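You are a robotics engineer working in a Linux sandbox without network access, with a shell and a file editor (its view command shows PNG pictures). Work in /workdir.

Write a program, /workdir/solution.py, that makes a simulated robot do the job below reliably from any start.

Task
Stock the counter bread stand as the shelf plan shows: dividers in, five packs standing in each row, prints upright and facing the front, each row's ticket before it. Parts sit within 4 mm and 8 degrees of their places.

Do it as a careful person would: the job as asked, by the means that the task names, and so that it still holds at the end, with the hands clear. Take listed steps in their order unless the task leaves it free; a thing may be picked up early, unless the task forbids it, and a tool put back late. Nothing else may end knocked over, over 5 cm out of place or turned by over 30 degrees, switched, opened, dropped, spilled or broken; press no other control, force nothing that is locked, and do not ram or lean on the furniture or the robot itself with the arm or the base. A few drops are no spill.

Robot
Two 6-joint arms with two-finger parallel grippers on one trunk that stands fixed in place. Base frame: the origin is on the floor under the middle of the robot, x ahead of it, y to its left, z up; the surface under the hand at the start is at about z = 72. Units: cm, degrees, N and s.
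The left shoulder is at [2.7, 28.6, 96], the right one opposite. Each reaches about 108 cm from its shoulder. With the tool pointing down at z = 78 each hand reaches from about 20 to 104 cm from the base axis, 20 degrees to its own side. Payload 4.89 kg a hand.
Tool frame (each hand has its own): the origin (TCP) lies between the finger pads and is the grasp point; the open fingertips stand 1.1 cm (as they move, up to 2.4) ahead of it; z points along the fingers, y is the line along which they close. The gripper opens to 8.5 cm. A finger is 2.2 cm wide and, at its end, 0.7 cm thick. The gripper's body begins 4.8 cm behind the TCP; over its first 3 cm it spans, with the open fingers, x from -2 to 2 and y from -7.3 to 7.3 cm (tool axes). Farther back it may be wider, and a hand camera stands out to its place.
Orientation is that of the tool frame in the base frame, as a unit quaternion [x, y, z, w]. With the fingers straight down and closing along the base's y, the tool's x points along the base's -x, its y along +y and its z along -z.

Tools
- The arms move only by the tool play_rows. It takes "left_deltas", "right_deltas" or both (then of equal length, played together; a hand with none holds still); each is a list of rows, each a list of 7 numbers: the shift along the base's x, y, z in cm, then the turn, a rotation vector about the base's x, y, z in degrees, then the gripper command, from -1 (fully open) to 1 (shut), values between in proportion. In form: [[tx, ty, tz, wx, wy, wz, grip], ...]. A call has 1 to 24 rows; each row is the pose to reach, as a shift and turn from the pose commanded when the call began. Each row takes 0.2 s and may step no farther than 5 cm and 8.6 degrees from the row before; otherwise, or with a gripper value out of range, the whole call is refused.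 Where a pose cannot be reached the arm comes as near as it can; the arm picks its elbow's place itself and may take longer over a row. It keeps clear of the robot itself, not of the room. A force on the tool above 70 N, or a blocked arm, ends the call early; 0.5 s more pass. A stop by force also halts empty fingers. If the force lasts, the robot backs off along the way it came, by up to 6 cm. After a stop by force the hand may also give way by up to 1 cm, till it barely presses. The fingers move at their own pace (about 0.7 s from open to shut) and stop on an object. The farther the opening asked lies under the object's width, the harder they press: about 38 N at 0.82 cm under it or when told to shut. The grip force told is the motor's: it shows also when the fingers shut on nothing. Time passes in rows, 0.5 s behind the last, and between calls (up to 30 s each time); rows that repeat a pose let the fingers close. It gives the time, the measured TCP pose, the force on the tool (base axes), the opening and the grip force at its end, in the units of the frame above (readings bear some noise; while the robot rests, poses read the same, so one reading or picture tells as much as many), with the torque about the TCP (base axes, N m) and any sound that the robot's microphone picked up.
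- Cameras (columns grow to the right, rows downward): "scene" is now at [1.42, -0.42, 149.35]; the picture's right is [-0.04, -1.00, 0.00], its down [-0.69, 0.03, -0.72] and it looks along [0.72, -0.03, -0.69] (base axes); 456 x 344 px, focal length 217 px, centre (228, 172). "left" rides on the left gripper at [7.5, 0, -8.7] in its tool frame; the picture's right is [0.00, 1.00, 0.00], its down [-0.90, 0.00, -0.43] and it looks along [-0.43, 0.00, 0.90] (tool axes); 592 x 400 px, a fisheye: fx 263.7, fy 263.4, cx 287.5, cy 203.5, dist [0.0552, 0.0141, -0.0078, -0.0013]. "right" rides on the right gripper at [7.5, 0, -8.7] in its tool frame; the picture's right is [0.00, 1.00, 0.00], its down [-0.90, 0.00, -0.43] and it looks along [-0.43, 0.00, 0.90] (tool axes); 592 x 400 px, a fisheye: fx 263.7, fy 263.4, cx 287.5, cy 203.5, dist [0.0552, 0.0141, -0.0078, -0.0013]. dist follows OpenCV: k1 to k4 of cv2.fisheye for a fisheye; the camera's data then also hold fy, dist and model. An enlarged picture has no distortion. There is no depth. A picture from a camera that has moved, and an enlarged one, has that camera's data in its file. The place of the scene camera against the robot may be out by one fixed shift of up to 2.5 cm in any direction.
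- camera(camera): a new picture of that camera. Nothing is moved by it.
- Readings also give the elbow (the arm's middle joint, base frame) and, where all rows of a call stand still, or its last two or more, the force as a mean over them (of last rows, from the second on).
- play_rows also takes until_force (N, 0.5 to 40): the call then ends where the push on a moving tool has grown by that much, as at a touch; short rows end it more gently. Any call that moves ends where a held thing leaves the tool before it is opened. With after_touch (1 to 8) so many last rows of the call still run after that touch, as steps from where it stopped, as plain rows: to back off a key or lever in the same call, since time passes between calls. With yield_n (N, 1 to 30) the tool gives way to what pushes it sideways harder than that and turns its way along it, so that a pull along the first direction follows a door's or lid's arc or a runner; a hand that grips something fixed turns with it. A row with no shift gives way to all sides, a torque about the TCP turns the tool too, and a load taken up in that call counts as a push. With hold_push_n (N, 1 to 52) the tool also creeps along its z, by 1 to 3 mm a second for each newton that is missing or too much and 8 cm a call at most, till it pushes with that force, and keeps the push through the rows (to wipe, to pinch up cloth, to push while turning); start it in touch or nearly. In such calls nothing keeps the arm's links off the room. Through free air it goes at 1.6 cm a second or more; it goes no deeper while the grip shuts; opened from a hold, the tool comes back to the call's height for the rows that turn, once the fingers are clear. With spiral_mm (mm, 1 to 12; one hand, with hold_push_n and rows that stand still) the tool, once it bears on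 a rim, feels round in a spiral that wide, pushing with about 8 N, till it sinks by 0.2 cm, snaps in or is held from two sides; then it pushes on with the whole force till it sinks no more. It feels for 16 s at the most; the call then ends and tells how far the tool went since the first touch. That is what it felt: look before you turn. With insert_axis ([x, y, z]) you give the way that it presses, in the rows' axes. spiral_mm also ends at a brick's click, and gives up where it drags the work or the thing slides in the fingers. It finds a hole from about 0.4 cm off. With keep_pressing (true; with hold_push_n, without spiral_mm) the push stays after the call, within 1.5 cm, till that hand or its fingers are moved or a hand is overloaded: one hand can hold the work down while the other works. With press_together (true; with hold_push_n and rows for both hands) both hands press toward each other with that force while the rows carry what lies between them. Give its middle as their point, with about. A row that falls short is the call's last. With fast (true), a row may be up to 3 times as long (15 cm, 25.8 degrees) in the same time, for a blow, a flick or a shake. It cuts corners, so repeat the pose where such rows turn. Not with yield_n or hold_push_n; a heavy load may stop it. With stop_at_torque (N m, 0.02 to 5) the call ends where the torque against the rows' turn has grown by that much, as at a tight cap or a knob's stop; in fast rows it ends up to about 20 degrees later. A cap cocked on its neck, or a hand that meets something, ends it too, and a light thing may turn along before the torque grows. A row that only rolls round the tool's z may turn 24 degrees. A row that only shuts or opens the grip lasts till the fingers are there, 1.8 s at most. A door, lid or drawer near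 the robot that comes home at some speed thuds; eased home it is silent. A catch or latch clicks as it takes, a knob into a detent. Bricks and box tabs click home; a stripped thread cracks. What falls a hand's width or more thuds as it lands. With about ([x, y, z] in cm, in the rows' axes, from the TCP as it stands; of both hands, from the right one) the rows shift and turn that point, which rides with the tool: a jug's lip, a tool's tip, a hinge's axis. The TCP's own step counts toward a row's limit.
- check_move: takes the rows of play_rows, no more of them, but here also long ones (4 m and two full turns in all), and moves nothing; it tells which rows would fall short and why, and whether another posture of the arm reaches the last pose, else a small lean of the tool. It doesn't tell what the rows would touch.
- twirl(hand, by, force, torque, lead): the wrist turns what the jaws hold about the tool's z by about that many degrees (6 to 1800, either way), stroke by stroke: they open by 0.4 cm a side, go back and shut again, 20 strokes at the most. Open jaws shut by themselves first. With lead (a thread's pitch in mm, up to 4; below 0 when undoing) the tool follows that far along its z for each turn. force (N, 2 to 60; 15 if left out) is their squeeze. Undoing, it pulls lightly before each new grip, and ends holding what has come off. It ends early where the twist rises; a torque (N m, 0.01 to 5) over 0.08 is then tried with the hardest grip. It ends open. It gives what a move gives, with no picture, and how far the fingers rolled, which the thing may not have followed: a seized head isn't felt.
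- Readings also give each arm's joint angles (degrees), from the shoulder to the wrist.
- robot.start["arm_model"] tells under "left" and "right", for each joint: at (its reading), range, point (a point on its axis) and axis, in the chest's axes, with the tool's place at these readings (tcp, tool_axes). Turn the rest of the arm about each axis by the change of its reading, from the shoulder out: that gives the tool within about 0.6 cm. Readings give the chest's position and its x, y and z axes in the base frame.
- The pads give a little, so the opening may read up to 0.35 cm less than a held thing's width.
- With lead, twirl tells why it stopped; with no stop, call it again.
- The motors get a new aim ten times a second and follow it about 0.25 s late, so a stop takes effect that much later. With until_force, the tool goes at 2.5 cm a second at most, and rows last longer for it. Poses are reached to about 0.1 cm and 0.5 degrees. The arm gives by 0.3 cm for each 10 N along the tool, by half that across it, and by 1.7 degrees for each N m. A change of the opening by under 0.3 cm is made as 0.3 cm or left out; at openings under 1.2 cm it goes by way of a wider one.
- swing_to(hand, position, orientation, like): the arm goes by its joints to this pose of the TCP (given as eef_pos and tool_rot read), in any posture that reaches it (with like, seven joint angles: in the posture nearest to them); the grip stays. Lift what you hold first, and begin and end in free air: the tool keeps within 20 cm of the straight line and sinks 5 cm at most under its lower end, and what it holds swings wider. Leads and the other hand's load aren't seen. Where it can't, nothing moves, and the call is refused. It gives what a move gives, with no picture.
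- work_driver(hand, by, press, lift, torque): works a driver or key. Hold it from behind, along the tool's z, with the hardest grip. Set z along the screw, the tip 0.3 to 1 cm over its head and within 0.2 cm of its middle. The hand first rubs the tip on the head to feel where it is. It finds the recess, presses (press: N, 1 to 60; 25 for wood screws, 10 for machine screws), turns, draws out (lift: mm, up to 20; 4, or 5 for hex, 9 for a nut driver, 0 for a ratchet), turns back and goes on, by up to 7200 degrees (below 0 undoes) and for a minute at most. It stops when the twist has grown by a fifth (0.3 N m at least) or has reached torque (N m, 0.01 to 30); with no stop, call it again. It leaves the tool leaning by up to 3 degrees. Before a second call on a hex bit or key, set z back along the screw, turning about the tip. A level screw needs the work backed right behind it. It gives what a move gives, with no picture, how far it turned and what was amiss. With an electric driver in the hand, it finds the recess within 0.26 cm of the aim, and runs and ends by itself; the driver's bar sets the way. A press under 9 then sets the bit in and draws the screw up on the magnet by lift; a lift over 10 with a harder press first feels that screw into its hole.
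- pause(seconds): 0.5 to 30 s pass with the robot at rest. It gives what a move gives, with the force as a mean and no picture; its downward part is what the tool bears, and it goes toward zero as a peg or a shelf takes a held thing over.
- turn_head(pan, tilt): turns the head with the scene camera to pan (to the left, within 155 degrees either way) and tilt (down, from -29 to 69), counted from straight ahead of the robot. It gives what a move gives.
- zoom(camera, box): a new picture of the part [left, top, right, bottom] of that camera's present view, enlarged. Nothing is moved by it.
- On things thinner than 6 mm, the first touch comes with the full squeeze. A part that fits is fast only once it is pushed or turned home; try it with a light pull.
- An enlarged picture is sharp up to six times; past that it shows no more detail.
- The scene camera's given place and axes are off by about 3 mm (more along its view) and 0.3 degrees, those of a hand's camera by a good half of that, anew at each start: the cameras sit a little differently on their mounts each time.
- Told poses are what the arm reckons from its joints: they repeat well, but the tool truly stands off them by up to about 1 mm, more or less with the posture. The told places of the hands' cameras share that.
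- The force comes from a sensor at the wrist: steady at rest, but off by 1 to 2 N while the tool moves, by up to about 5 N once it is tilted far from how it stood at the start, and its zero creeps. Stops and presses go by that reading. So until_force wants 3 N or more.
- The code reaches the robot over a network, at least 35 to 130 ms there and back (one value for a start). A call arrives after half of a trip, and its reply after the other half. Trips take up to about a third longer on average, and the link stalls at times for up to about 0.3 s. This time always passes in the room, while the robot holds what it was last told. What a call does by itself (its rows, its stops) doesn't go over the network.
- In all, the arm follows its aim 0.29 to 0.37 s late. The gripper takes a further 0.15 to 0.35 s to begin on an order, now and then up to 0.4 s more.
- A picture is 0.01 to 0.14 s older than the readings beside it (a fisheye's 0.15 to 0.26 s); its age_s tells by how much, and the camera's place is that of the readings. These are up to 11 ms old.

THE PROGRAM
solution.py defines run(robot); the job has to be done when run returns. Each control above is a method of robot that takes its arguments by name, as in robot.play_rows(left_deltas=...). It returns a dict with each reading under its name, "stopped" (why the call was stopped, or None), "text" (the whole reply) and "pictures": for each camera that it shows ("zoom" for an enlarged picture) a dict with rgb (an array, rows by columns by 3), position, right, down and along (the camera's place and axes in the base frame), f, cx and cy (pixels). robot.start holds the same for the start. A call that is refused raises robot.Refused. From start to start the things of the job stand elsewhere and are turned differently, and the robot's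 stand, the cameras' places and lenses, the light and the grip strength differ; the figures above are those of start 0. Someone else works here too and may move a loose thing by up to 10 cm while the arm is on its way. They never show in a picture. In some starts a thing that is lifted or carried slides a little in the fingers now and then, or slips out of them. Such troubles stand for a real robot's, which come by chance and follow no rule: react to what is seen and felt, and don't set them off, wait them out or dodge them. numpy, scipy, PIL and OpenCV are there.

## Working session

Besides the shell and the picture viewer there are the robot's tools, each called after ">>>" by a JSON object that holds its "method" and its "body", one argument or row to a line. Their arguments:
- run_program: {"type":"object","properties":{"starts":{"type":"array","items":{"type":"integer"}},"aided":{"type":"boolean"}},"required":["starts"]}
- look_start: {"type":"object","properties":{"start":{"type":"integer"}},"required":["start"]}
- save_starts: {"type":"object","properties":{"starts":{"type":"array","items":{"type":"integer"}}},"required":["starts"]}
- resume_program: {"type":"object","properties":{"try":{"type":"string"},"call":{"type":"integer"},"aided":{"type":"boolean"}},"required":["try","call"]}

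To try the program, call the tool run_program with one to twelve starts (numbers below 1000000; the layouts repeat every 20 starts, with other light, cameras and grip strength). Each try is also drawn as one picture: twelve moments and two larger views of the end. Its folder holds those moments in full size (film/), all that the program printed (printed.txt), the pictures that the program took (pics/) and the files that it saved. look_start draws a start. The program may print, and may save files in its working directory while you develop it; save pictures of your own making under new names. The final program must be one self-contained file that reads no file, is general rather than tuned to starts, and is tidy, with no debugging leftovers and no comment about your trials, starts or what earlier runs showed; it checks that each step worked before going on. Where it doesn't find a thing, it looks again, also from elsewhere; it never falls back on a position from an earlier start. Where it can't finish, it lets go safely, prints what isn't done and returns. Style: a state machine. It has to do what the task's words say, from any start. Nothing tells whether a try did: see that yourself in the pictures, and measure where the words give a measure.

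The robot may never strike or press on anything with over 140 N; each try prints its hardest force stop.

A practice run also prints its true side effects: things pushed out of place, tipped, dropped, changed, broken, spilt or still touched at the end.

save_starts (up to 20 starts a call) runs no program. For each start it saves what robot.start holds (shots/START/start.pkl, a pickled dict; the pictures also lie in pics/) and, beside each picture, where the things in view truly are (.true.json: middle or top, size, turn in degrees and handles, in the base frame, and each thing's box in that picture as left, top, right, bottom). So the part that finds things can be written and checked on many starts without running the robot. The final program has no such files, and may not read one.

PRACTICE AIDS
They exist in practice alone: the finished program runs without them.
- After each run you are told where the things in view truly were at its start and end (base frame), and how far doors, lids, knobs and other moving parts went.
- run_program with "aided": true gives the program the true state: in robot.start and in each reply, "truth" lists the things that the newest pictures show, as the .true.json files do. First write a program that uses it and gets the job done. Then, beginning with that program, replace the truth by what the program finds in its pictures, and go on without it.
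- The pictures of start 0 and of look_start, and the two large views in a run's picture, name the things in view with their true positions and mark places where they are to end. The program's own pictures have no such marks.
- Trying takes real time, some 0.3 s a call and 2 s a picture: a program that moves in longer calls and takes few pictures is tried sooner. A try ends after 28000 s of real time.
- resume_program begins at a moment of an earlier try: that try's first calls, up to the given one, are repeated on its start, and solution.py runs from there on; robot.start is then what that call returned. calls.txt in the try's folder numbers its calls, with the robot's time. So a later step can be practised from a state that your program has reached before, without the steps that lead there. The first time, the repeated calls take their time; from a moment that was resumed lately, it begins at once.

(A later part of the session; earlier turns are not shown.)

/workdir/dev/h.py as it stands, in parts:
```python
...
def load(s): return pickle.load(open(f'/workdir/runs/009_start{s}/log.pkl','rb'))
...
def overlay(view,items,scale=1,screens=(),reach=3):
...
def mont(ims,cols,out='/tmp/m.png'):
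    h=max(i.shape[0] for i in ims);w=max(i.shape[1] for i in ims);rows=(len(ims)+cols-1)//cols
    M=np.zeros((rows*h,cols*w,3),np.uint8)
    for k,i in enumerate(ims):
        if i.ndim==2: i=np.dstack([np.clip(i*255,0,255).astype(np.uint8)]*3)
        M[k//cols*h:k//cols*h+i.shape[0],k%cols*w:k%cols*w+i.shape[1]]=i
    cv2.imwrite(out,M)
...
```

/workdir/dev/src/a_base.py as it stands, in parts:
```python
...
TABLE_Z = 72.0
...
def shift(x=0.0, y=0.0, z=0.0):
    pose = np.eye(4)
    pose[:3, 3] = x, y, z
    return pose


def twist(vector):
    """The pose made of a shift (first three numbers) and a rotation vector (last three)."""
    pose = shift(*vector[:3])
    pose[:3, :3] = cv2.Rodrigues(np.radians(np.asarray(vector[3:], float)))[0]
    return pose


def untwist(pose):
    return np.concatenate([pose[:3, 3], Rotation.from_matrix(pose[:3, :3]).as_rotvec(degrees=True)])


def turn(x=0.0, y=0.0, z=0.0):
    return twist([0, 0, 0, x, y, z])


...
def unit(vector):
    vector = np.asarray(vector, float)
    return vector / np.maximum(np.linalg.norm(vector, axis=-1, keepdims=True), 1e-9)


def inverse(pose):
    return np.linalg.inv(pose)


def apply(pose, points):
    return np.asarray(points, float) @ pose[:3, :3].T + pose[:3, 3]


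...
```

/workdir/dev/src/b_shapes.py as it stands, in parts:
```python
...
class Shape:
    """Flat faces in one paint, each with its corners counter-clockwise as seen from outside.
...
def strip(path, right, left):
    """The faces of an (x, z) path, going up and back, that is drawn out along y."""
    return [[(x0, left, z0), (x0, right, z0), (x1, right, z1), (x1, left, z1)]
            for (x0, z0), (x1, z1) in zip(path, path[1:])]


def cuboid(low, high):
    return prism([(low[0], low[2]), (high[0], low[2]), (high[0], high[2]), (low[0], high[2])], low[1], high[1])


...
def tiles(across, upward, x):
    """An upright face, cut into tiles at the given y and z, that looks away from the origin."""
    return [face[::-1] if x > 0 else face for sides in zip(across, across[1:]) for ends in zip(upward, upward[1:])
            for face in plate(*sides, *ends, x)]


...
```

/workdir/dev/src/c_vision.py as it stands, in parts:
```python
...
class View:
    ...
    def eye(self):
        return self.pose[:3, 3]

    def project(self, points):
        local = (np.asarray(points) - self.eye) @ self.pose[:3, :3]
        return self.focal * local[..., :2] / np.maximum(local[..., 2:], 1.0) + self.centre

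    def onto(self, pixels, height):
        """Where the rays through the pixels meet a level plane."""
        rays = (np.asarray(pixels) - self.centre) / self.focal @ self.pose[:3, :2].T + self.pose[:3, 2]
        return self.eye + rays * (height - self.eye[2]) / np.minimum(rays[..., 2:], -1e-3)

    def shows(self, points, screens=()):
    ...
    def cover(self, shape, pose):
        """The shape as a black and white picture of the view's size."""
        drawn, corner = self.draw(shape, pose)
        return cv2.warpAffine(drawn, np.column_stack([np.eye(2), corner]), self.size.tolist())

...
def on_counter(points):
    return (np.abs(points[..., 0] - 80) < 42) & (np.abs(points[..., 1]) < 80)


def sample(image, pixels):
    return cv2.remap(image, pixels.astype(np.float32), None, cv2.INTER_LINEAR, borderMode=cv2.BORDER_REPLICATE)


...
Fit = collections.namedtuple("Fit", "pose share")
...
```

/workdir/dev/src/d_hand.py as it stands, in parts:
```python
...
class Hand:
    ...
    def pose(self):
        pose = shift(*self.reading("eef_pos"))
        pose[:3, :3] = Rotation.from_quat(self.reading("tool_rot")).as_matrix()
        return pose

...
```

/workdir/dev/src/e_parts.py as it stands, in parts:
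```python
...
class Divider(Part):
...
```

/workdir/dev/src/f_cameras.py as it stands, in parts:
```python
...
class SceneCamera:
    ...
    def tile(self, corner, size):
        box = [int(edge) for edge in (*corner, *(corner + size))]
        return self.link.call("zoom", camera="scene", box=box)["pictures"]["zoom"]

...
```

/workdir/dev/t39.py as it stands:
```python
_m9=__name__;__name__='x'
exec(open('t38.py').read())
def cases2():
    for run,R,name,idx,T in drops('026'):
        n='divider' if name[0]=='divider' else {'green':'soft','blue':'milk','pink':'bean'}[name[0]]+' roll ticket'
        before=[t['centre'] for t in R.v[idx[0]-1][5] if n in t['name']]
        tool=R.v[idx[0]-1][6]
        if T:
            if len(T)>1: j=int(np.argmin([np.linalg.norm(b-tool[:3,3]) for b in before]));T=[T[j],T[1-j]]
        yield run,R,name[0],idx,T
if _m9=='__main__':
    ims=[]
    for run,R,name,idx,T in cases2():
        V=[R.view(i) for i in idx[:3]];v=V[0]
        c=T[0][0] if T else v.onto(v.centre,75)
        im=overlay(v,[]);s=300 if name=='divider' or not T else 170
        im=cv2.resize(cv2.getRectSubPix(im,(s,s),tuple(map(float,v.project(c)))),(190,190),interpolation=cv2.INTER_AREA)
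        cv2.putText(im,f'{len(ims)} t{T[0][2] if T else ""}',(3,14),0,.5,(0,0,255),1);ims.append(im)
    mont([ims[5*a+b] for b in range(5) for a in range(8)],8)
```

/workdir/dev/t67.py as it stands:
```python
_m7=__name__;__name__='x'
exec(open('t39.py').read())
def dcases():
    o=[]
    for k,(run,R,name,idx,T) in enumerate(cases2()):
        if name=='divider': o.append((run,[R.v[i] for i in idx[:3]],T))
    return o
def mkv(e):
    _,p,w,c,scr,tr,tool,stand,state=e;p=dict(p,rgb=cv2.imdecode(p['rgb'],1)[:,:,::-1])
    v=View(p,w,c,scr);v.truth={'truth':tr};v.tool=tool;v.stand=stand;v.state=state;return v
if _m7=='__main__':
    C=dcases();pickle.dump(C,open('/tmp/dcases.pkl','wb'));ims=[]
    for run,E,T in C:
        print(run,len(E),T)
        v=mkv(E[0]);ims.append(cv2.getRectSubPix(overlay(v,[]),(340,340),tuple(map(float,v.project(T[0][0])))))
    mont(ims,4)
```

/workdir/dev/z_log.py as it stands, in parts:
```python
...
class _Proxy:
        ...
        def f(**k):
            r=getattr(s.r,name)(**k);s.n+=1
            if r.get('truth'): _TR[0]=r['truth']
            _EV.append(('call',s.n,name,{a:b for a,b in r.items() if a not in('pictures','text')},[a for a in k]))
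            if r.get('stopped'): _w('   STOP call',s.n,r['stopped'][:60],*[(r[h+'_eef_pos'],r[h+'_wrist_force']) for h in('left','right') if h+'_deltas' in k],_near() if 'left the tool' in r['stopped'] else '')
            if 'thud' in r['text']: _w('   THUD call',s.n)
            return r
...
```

View /tmp/m.png

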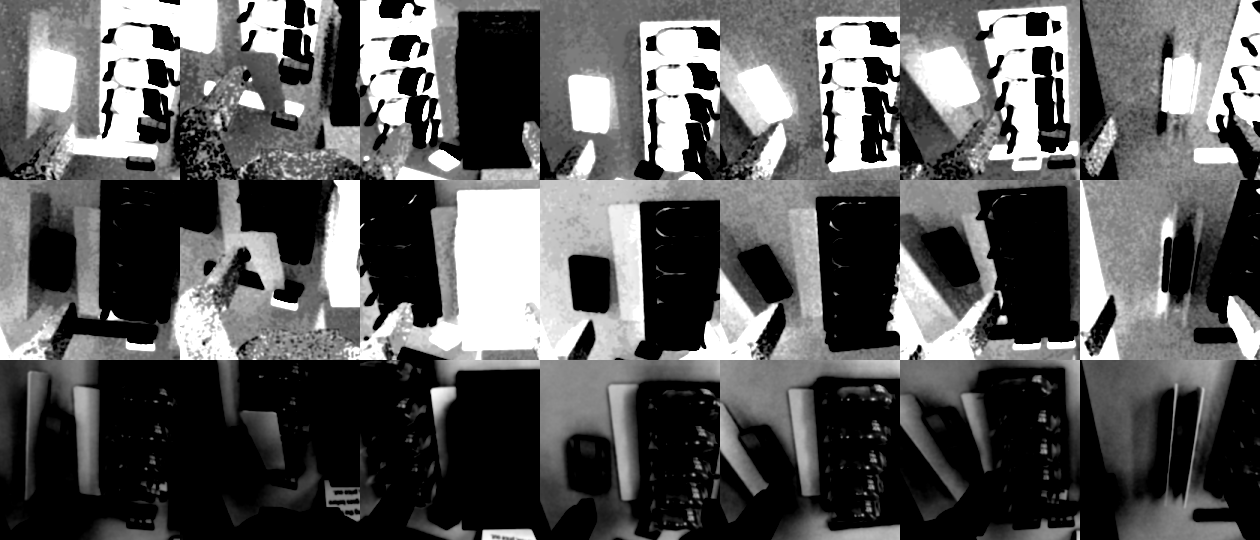

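```bash
cd /workdir/dev; cat > t69.py <<'E'
_m=__name__;__name__='x'
exec(open('t67.py').read())
E_=lambda n,d:float(os.environ.get(n,d))
A,CC,W,L0,PEN=E_('A',.006),E_('CC',.0),E_('W',4),E_('L0',.75),E_('PEN',.5)
T90=turn(z=90)
FACES=[apply(T90,f) for x in(-.15,.15) for f in tiles(np.linspace(-10.85,10.85,9),(-2.5,-1.2,1.2,2.5),x)]
loop=[(x,-2.5) for x in np.linspace(-10.85,10.85,17)[:-1]]+[(10.85,z) for z in np.linspace(-2.5,2.5,7)[:-1]]
loop+= [(-x,-z) for x,z in loop]
RIM=Shape('rim',strip(loop+loop[:1],-.15,.15))
SK=[Shape('plastic',FACES),RIM]
def evidence(view,skin,known):
    tones=np.log(view.colour+0.05)@np.array([[1,0,0],[-1,1,1],[0,-1,0]],np.float32)
    grid=np.stack(np.meshgrid(*(np.arange(2,size,4) for size in view.size)),axis=-1)
    shown=view.shows(view.onto(grid,TABLE_Z+3).reshape(-1,3)).reshape(grid.shape[:2]);shown=cv2.resize(shown.astype(np.float32),view.size.tolist())
    white=np.exp(-.5*np.sum(((tones-(0,0,.2))/(.1,.1,.6))**2,2)).astype(np.float32)
    pl=PEN*(np.minimum(white/.5,1)-1)+CC
    lv=cv2.GaussianBlur(view.colour.min(2),(0,0),.7)
    g=np.dstack(np.gradient(lv)[::-1]);n=np.linalg.norm(g,axis=2,keepdims=True)
    g=g*n/(n*n+A*A)*np.clip(cv2.dilate(lv,np.ones((5,5)))/.25-L0/.25+.5,0,1)[...,None]
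    g=g*n/(cv2.dilate(n,np.ones((7,7)))[...,None]+1e-6)
    taken=sum((view.cover(SK[0],p) for _,p in known),np.zeros(shown.shape));free=cv2.dilate(taken,np.ones((15,15)))==0
    return [(shown*pl).astype(np.float32),(W*g*(shown*free)[...,None]).astype(np.float32)]
def likeness(skin,views,odds,poses):
    total=np.zeros(len(poses))
    for view,maps in zip(views,odds):
        local=(inverse(view.pose)[:3]@poses).astype(np.float32);sight=-np.einsum("nij,ni->nj",local[...,:3],unit(local[...,3]))
        for shape,image in zip(skin,maps):
            points=local[...,:3]@shape.middles.T.astype(np.float32)+local[...,3:]
            pixels=view.focal*(points[:,:2]/points[:,2:]).transpose(0,2,1)+view.centre
            if shape.paint=='rim':
                run=(np.roll(pixels,1,1)-np.roll(pixels,-1,1))[...,::-1]*[1,-1]
                total+=np.sum(sample(image,pixels)*unit(run),axis=(1,2))*np.sign(sight[:,1])
            else: total+=np.sum(sample(image,pixels)*np.maximum(sight@shape.areas.T,0),axis=1)
    return total/len(views)
STG=eval(os.environ.get('STG','((8,1.0,500,12),(4,0.6,150,16),(2,0.3,30,30),(1.2,0.1,6,100))'))
def locate(skin, views, guesses, known=()):
    def rated(poses):
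        places = poses[:, :3, 3]
        free = np.all([np.linalg.norm(places - pose[:3, 3], axis=1) > 3 for _, pose in known], axis=0)
        lowest = places[:, 2] + np.min(poses[:, 2, :3] @ surface.T, axis=1)
        return np.where(free, likeness(skin, views, odds, poses) - 20 * np.maximum(TABLE_Z - 0.2 - lowest, 0), -100)
    chance, poses = np.random.default_rng(0), np.array(guesses)
    surface = np.concatenate([shape.middles for shape in skin])
    sharp = [evidence(view, skin, known) for view in views]
    for blur, stride, kept, brood in STG:
        odds = [[cv2.GaussianBlur(image, (0, 0), blur)*(np.hypot(blur,1.5)/2 if image.ndim==3 else 1) for image in maps] for maps in sharp]
        poses = poses[np.argsort(-rated(poses))]
        _, firsts = np.unique(np.round(poses[:, :3, [1, 3]] / (stride, 3 * stride)), axis=0, return_index=True)
        poses = poses[np.sort(firsts)[:kept]]
        for _ in range(7):
            changes = [np.eye(4), turn(x=180), turn(y=180), turn(z=180),
                       *map(twist, chance.normal(0, stride, (brood - 4, 6)) * [1.5, 0.6, 0.6, 20, 5, 5])]
            offspring = poses[:, None] @ np.array(changes)
            scores = rated(offspring.reshape(-1, 4, 4)).reshape(len(poses), -1)
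            poses = offspring[np.arange(len(poses)), scores.argmax(1)]
    return Fit(poses[scores.max(1).argmax()], scores.max())
def strewn(spot,radius,count=30000):
    chance,poses=np.random.default_rng(0),np.tile(np.eye(4),(count,1,1))
    poses[:,:3,:3]=Rotation.from_euler('xyz',chance.normal((90,0,0),(50,12,360),(count,3)),degrees=True).as_matrix()
    poses[:,:2,3]=spot[:2]+chance.normal(0,radius/2,(count,2));poses[:,2,3]=75+chance.uniform(-3,6,count)
    return poses
if _m=='__main__':
  ims=[]
  for k,(run,E,T) in enumerate(pickle.load(open('/tmp/dcases.pkl','rb'))):
    V=[mkv(e) for e in E];c=np.array(T[0][0]);fs=[]
    for j in range(3): fs.append(locate(SK,V,strewn(c+[3,-3,0],12),[(SK,f.pose) for f in fs]))
    def d(f):
        t=min(T,key=lambda t:np.linalg.norm(f.pose[:3,3]-t[0]));P=f.pose;e=(P[:3,3]-t[0])@P[:3,:3]
        return '%.0f %s t%.0f/%d'%(f.share,e.round(1),np.degrees(np.arccos(abs(P[2,2]))),min(t[2],180-t[2])) if np.linalg.norm(e)<6 else '%.0f X'%f.share
    print(k,*map(d,fs),sep=' | ',flush=True)
    v=V[0];im=cv2.resize(cv2.getRectSubPix(overlay(v,[(Shape('dark',cuboid(-Divider.half,Divider.half)),f.pose) for f in fs[:2]],reach=1),(340,340),tuple(map(float,v.project(c)))),(240,240),interpolation=cv2.INTER_AREA);ims.append(im)
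  mont(ims,4)
E
time python t69.py
```

```text
real	0m0.320s
user	0m0.492s
sys	0m0.032s
```

```bash
cd /workdir/dev; sed -i 's/_m=__name__/_m69=__name__/; s/if _m==/if _m69==/' t69.py; time python t69.py
```

```text
0 | 75 [-0.1 -0.5 -0.1] t69/85 | 45 [-3.3  0.6  0.1] t11/0 | 33 X
1 | 78 [ 0.1 -0.1  0.1] t89/88 | 53 [-0.   0.5 -0.1] t68/85 | 29 X
2 | 73 [ 0.1  0.  -0. ] t60/57 | 44 X | 40 [ 0.2 -0.3  1.9] t7/0
3 | 76 [-0.  -0.1  0. ] t60/57 | 57 X | 49 [-1.5  0.3 -0.5] t18/11
4 | 50 X | 51 X | 46 [-1.6  0.3 -1.3] t20/11
5 | 55 X | 48 X | 42 [ 0.2 -0.5 -3.1] t12/11
6 | 49 [ 0.2 -1.3  2.3] t1/52 | 47 X | 39 X
7 | 55 [-0.5 -0.2 -3.3] t36/90 | 50 X | 35 X
8 | 39 X | 43 [ 1.7 -0.  -1.1] t11/0 | 34 [-3.4  1.1  4.6] t88/0
9 | 50 [-0.1  0.4 -0.2] t1/11 | 49 [-1.5  0.1  3.1] t30/90 | 36 X
10 | 49 X | 37 X | 28 X
11 | 53 [ 0.1 -0.5  0. ] t9/0 | 52 [-0.8  1.5  0.5] t56/90 | 38 X
12 | 44 [-1.2  1.7 -0.7] t48/0 | 37 X | 34 X
13 | 46 [ 0.3 -0.1  0.8] t7/0 | 36 X | 33 X
14 | 88 [ 0.  -0.1 -0. ] t90/89 | 34 X | 21 X
15 | 94 [-0.  -0.2 -0. ] t88/89 | 84 [ 0.  -0.1 -0.1] t90/88 | 32 X
real	0m56.396s
user	1m36.076s
sys	0m2.464s
```

```bash
cd /workdir/dev; cat > t70.py <<'E'
__name__='x'
exec(open('t69.py').read())
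C=pickle.load(open('/tmp/dcases.pkl','rb'));ims=[]
for k in (0,6,7,9,11):
    run,E,T=C[k];V=[mkv(e) for e in E];c,yaw,tilt,_=T[0]
    P=np.array([shift(*c)@turn(z=yaw+90)@turn(x=s*tilt) for s in(1,-1)])
    O=[[cv2.GaussianBlur(m,(0,0),1.2) for m in evidence(v,SK,[])] for v in V]
    S=np.array([likeness(SK,[v],[o],P) for v,o in zip(V,O)]);j=S.sum(0).argmax()
    g=locate(SK,V,np.array([P[j]@twist(np.random.randn(6)*.05) for _ in range(5)]));print(k,S[:,j],g.share,untwist(inverse(P[j])@g.pose))
    if k in(6,7,11):
      for v,o in zip(V,O):
        ims.append(cv2.resize(overlay(v,[(Shape('dark',cuboid(-Divider.half,Divider.half)),P[j])],reach=1),(230,230),interpolation=cv2.INTER_AREA))
        ims.append(cv2.resize(np.linalg.norm(o[1],axis=2)/2,(230,230),interpolation=cv2.INTER_AREA))
mont(ims,6)
E
python t70.py
```

```text
0 [58.34 51.48 59.93] 55.80898920783374 [-3.79 -0.51 -0.33 16.01 -1.64 -0.08]
6 [25.44 -9.7  31.35] 27.660395633645084 [-0.3   0.03 -1.04 23.15 -2.56 -0.04]
7 [28.94 15.43 34.53] 52.4333061810463 [  0.41   2.16  -1.55  -2.16 -80.98 158.64]
9 [37.98 22.1  30.81] 46.34257095677557 [-0.03  0.31  2.63 13.34 -0.42  0.15]
11 [21.61 24.15 54.95] 51.85176496114542 [ -0.76  -1.52   0.42 146.57  -0.51  -0.1 ]
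```

View /tmp/m.png

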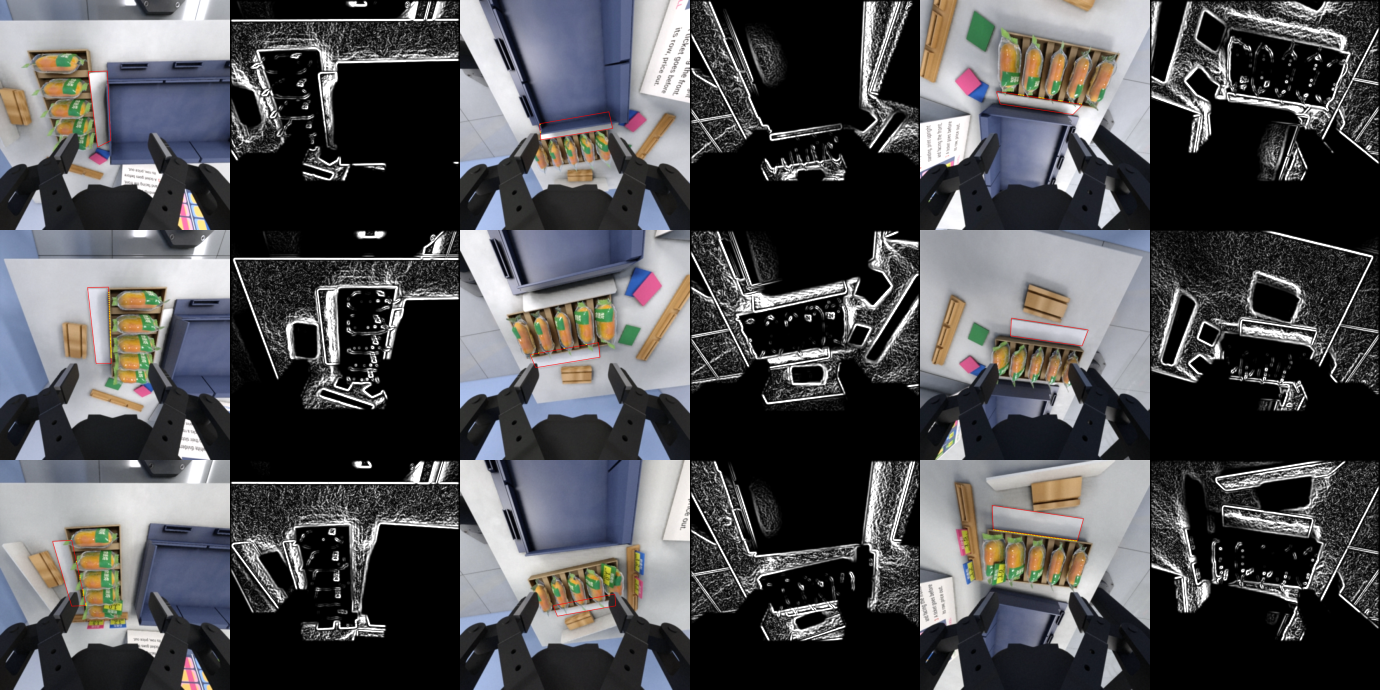

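```bash
cd /workdir/dev; python - <<'E'
s=open('t69.py').read()
a=s.index("    g=g*n/(n*n");b=s.index("    taken=")
s=s[:a]+"""    n=n[...,0];th=cv2.morphologyEx(n,cv2.MORPH_TOPHAT,np.ones((9,9)))
    hi,lo=cv2.dilate(lv,np.ones((7,7))),cv2.erode(lv,np.ones((7,7)))
    st=np.clip(th/A-1,0,1)*np.clip((hi-L0)/.25+.5,0,1)*n/(cv2.dilate(n,np.ones((7,7)))+1e-6)*(1+E_('WW',.7)*np.clip((lo-.55)/.15,0,1))
    g=unit(g)*st[...,None]*on_counter(view.onto(np.stack(np.meshgrid(*map(np.arange,view.size)),-1),TABLE_Z)-(11,0,0))[...,None]
"""+s[b:]
s=s.replace("*np.sign(sight[:,1])","*np.clip(sight[:,1]/E_('ED',.4),-1,1)")
s=s.replace("- 20 * np.maximum(TABLE_Z - 0.2 - lowest, 0)","- 50 * np.maximum(TABLE_Z - 0.2 - lowest, 0)+E_('FL',20)*np.clip(1.3-(places[:,2]-TABLE_Z),0,1)")
s=s.replace("    return poses\nif","    poses[::4]=[shift(*p[:2,3],72.15)@turn(z=chance.uniform(0,360))@turn(x=90) for p in poses[::4]]\n    return poses\nif")
open('t69.py','w').write(s)
E
(python t69.py > /tmp/o1 &  PEN=.25 python t69.py > /tmp/o2; wait); paste /tmp/o1 /tmp/o2 | column -t -s$'\t'
```

```text
bash: column: command not found
```

```bash
cat /tmp/o1; echo; cat /tmp/o2 | sed 's/\[[^]]*\]//g'
```

```text
0 | 117 [ 0.  -0.4  0.2] t71/85 | 74 [-0.2 -0.2 -0.2] t2/0 | 40 X
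1 | 88 [ 0.1 -0.1  0.1] t89/88 | 82 [ 0.   0.4 -0.1] t70/85 | 45 X
2 | 77 [-0.1 -0.  -0.1] t60/57 | 70 X | 63 X
3 | 92 X | 69 X | 69 X
4 | 75 X | 66 X | 40 X
5 | 78 X | 64 X | 43 [ 0.9 -0.4  1.1] t59/11
6 | 62 X | 62 X | 48 X
7 | 98 [ 0.3 -0.3  0. ] t80/90 | 97 X | 63 X
8 | 64 X | 59 X | 51 X
9 | 103 [-0.1  0.5 -0.3] t75/90 | 67 [-0.  -0.4 -0.4] t14/11 | 50 X
10 | 76 X | 49 X | 49 X
11 | 76 [-0.  0. -0.] t3/0 | 74 [-0.  -0.8 -0. ] t67/90 | 40 X
12 | 71 X | 52 X | 46 X
13 | 75 X | 53 X | 51 X
14 | 102 [-0.  -0.1 -0. ] t90/89 | 28 X | 28 X
15 | 107 [ 0.  -0.2 -0. ] t89/89 | 90 [ 0.  -0.1 -0. ] t89/88 | 43 X

0 | 118  t70/85 | 80  t3/0 | 41 X
1 | 88  t89/88 | 82  t72/85 | 47 X
2 | 78  t60/57 | 70 X | 64 X
3 | 92 X | 70 X | 84  t59/57
4 | 75 X | 66 X | 41 X
5 | 78 X | 64 X | 50  t59/11
6 | 64 X | 62 X | 47 X
7 | 100  t79/90 | 97 X | 63 X
8 | 64 X | 59 X | 57 X
9 | 104  t72/90 | 68  t14/11 | 53 X
10 | 77 X | 54 X | 49 X
11 | 79  t3/0 | 75  t89/90 | 44 X
12 | 71 X | 53 X | 56  t90/0
13 | 75 X | 56  t52/0 | 47  t42/0
14 | 101  t90/89 | 29 X | 29 X
15 | 107  t89/89 | 90  t89/88 | 45 X
```

View /tmp/m.png

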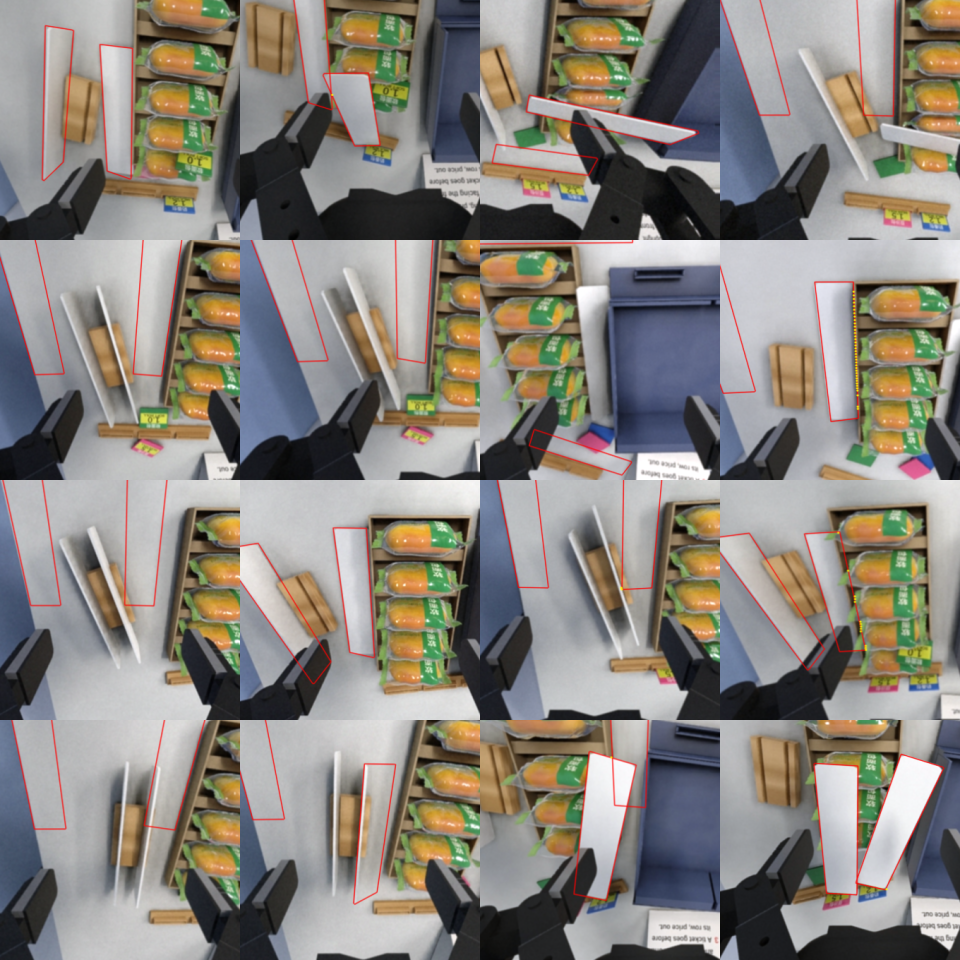

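```bash
cd /workdir/dev; python - <<'E'
s=open('t69.py').read()
s=s.replace("    g=np.dstack(np.gr","    pl=pl+E_('FT',1)*(np.clip(cv2.morphologyEx(cv2.GaussianBlur(lv,(0,0),2),cv2.MORPH_TOPHAT,cv2.getStructuringElement(cv2.MORPH_ELLIPSE,(71,71)))/.06-.5,0,1)*np.minimum(white/.5,1)-E_('F0',.5))\n    g=np.dstack(np.gr")
s=s.replace("[(shown*pl)","[(shown*np.where(free,pl,np.minimum(pl,0)))")
open('t69.py','w').write(s)
E
(PEN=0 FT=1.5 python t69.py > /tmp/o1 &  PEN=-.5 FT=2 python t69.py > /tmp/o2; wait); cat /tmp/o1; echo; cat /tmp/o2 | sed 's/\[[^]]*\]//g'
```

```text
0 | 182 [-0.  -0.2 -0.1] t87/85 | 95 [-0.1 -0.1  0. ] t3/0 | 59 X
1 | 143 [-0.   0.1 -0.1] t85/85 | 114 [-0.1 -0.2 -0.1] t90/88 | 85 X
2 | 120 [-0.1  0.   0.1] t61/57 | 111 X | 88 X
3 | 144 [ 0.   0.  -0.1] t61/57 | 117 X | 102 X
4 | 129 [-0.6 -2.9  4.7] t89/11 | 75 X | 60 X
5 | 114 X | 75 X | 62 [-0.1 -2.3 -1.4] t58/11
6 | 103 X | 69 [0.  2.5 1.9] t51/52 | 68 X
7 | 155 [-0.2  0.2  0. ] t79/90 | 121 X | 82 X
8 | 113 X | 88 X | 80 X
9 | 160 [-0.   0.5 -0.3] t74/90 | 104 [0.  0.3 0.3] t14/11 | 88 X
10 | 112 X | 85 X | 65 X
11 | 117 [-0.   0.9  0. ] t68/90 | 114 [ 0.1  0.1 -0. ] t3/0 | 103 X
12 | 92 X | 55 X | 48 X
13 | 104 [ 1.9 -3.4 -1.9] t80/0 | 74 [-0.1 -1.9  4.1] t43/0 | 62 X
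14 | 152 [0.  0.2 0. ] t90/89 | 58 X | 37 X
15 | 176 [-0.   0.2 -0. ] t89/89 | 150 [0.  0.1 0. ] t89/88 | 53 X

0 | 206  t85/85 | 102  t2/0 | 70 X
1 | 165  t84/85 | 127  t89/88 | 101 X
2 | 134  t61/57 | 129 X | 106 X
3 | 161  t61/57 | 134 X | 115 X
4 | 153  t90/11 | 79 X | 76 X
5 | 136  t90/11 | 80 X | 71 X
6 | 118 X | 86  t52/52 | 75 X
7 | 176  t79/90 | 141 X | 92 X
8 | 133 X | 96 X | 88 X
9 | 180  t75/90 | 118  t14/11 | 97 X
10 | 135 X | 92 X | 66 X
11 | 131  t69/90 | 129  t4/0 | 128 X
12 | 114  t84/0 | 63 X | 51  t86/0
13 | 127 X | 84  t42/0 | 68 X
14 | 169  t90/89 | 87 X | 45 X
15 | 198  t89/89 | 170  t90/88 | 70 X
```

```bash
cd /workdir/dev; cat > t71.py <<'E'
_m71=__name__;__name__='x'
exec(open('t69.py').read())
CORN=np.array([(-10.85,0,-2.5),(10.85,0,-2.5),(10.85,0,2.5),(-10.85,0,2.5)])
SIDES=np.linspace(CORN,np.roll(CORN,-1,0),12,axis=1)[:,1:-1]
INNER=np.array([(x,0,z) for x in np.linspace(-9.5,9.5,8) for z in(-1.4,1.4)])
def evidence(view,skin,known):
    grid=np.stack(np.meshgrid(*(np.arange(2,size,4) for size in view.size)),axis=-1)
    shown=view.shows(view.onto(grid,TABLE_Z+3).reshape(-1,3)).reshape(grid.shape[:2]);shown=cv2.resize(shown.astype(np.float32),view.size.tolist())
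    lv=cv2.GaussianBlur(view.colour.min(2),(0,0),.7);K=np.ones((7,7))
    g=np.dstack(np.gradient(lv)[::-1]);n=np.linalg.norm(g,axis=2)
    st=np.clip(cv2.morphologyEx(n,cv2.MORPH_TOPHAT,K)/A-1,0,1)*n/(cv2.dilate(n,K)+1e-6)*np.clip((cv2.dilate(lv,K)-L0)/.25+.5,0,1)
    white=np.clip(2-np.ptp(view.colour,axis=2)/(lv+.01)/.12,0,1)*np.clip((lv-.4)/.2,0,1)
    taken=sum((view.cover(SK[0],p) for _,p in known),np.zeros(shown.shape));free=cv2.dilate(taken,np.ones((15,15)))==0
    return [(shown*(white*free-1)).astype(np.float32),(unit(g)*(st*shown*free)[...,None]).astype(np.float32)]
def parts(views,odds,poses):
    S=0;F=0;Wt=0
    for view,(face,rim) in zip(views,odds):
        local=(inverse(view.pose)[:3]@poses).astype(np.float32);sight=-np.sum(local[...,1]*unit(local[...,3]),1)
        def px(pts):
            p=local[...,:3]@pts.reshape(-1,3).T.astype(np.float32)+local[...,3:]
            return view.focal*(p[:,:2]/p[:,2:]).transpose(0,2,1)+view.centre
        q=px(SIDES);g=sample(rim,q).reshape(-1,4,10,2).mean(2);q=q.reshape(-1,4,10,2)
        w=np.clip(sight/E_('ED',.4),-1,1)[:,None]
        S=S+np.sum(g*unit(q[:,:,0]-q[:,:,-1])[...,::-1]*[1,-1],2)*w;F=F+sample(face,px(INNER)).mean(1)
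    return S/len(views),F/len(views)
def likeness(skin,views,odds,poses):
    S,F=parts(views,odds,poses);WE=E_('WE',.2)
    return 100*(np.exp(np.log(np.maximum(S,0)+E_('FLO',.05))@[.5-WE,WE,.5-WE,WE])+E_('FW',.3)*F)
if _m71=='__main__':
  ims=[]
  for k,(run,E,T) in enumerate(pickle.load(open('/tmp/dcases.pkl','rb'))):
    V=[mkv(e) for e in E];c=np.array(T[0][0]);fs=[]
    for j in range(3): fs.append(locate(SK,V,strewn(c+[3,-3,0],12),[(SK,f.pose) for f in fs]))
    O=[[cv2.GaussianBlur(m,(0,0),1.2) for m in evidence(v,SK,[])] for v in V]
    def d(f):
        t=min(T,key=lambda t:np.linalg.norm(f.pose[:3,3]-t[0]));P=f.pose;e=(P[:3,3]-t[0])@P[:3,:3];S,F=parts(V,O,P[None])
        return ('%.0f e%.1f t%.0f/%d'%(f.share,np.linalg.norm(e),np.degrees(np.arccos(abs(P[2,2]))),min(t[2],180-t[2])) if np.linalg.norm(e)<3 else '%.0f X'%f.share)+' [%s]'%''.join(str(int(np.clip(x*10,0,9))) for x in [*S[0],-F[0]])
    print(k,*map(d,fs),sep=' | ',flush=True)
E
(FL=3 python t71.py > /tmp/o1 &  FL=3 A=.003 python t71.py > /tmp/o2; wait); cat /tmp/o1; echo; cat /tmp/o2 | sed 's/\[[^]]*\]//g'
```

```text
0 | 50 e0.4 t73/85 [43440] | 25 e0.4 t1/0 [32030] | 16 X [30100]
1 | 50 e0.1 t90/88 [43540] | 28 e0.5 t69/85 [43320] | 15 X [10000]
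2 | 45 e0.2 t60/57 [45410] | 22 X [30060] | 28 e0.6 t2/0 [42121]
3 | 26 X [00460] | 50 e0.1 t60/57 [55450] | 24 X [00640]
4 | 23 X [04400] | 21 X [05600] | 13 X [10000]
5 | 24 X [60060] | 22 X [04300] | 17 e1.1 t11/11 [11210]
6 | 23 X [12400] | 23 X [32200] | 20 e2.2 t14/52 [30100]
7 | 34 e0.6 t77/90 [31230] | 21 X [60050] | 17 X [40000]
8 | 21 X [20030] | 18 X [02400] | 16 X [10100]
9 | 40 e0.6 t74/90 [52320] | 28 e1.1 t12/11 [21230] | 14 X [30000]
10 | 20 X [64000] | 19 X [31200] | 18 X [00120]
11 | 31 e0.8 t67/90 [23400] | 29 e0.1 t3/0 [41141] | 15 X [20300]
12 | 21 X [20030] | 19 X [00530] | 17 X [00110]
13 | 20 X [00160] | 19 X [31000] | 18 X [20210]
14 | 54 e0.1 t90/89 [53660] | 14 X [10100] | 10 X [00010]
15 | 61 e0.2 t89/89 [65550] | 54 e0.1 t89/88 [55560] | 13 X [20000]

0 | 50 e0.4 t73/85  | 24 e0.9 t3/0  | 20 X 
1 | 51 e0.3 t90/88  | 28 e0.5 t70/85  | 17 X 
2 | 45 e0.2 t59/57  | 26 X  | 23 X 
3 | 32 X  | 54 e0.2 t60/57  | 24 X 
4 | 29 X  | 24 X  | 19 X 
5 | 29 X  | 28 X  | 19 X 
6 | 25 X  | 22 X  | 21 X 
7 | 33 e0.5 t81/90  | 25 X  | 24 X 
8 | 26 X  | 23 X  | 18 X 
9 | 29 e0.8 t11/11  | 28 e2.2 t84/90  | 23 X 
10 | 24 X  | 21 X  | 21 X 
11 | 30 e0.8 t67/90  | 30 e0.2 t3/0  | 19 X 
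12 | 22 X  | 21 X  | 20 X 
13 | 24 X  | 24 X  | 22 X 
14 | 54 e0.1 t90/89  | 16 X  | 12 X 
15 | 60 e0.1 t89/89  | 54 e0.1 t89/88  | 15 X 
```

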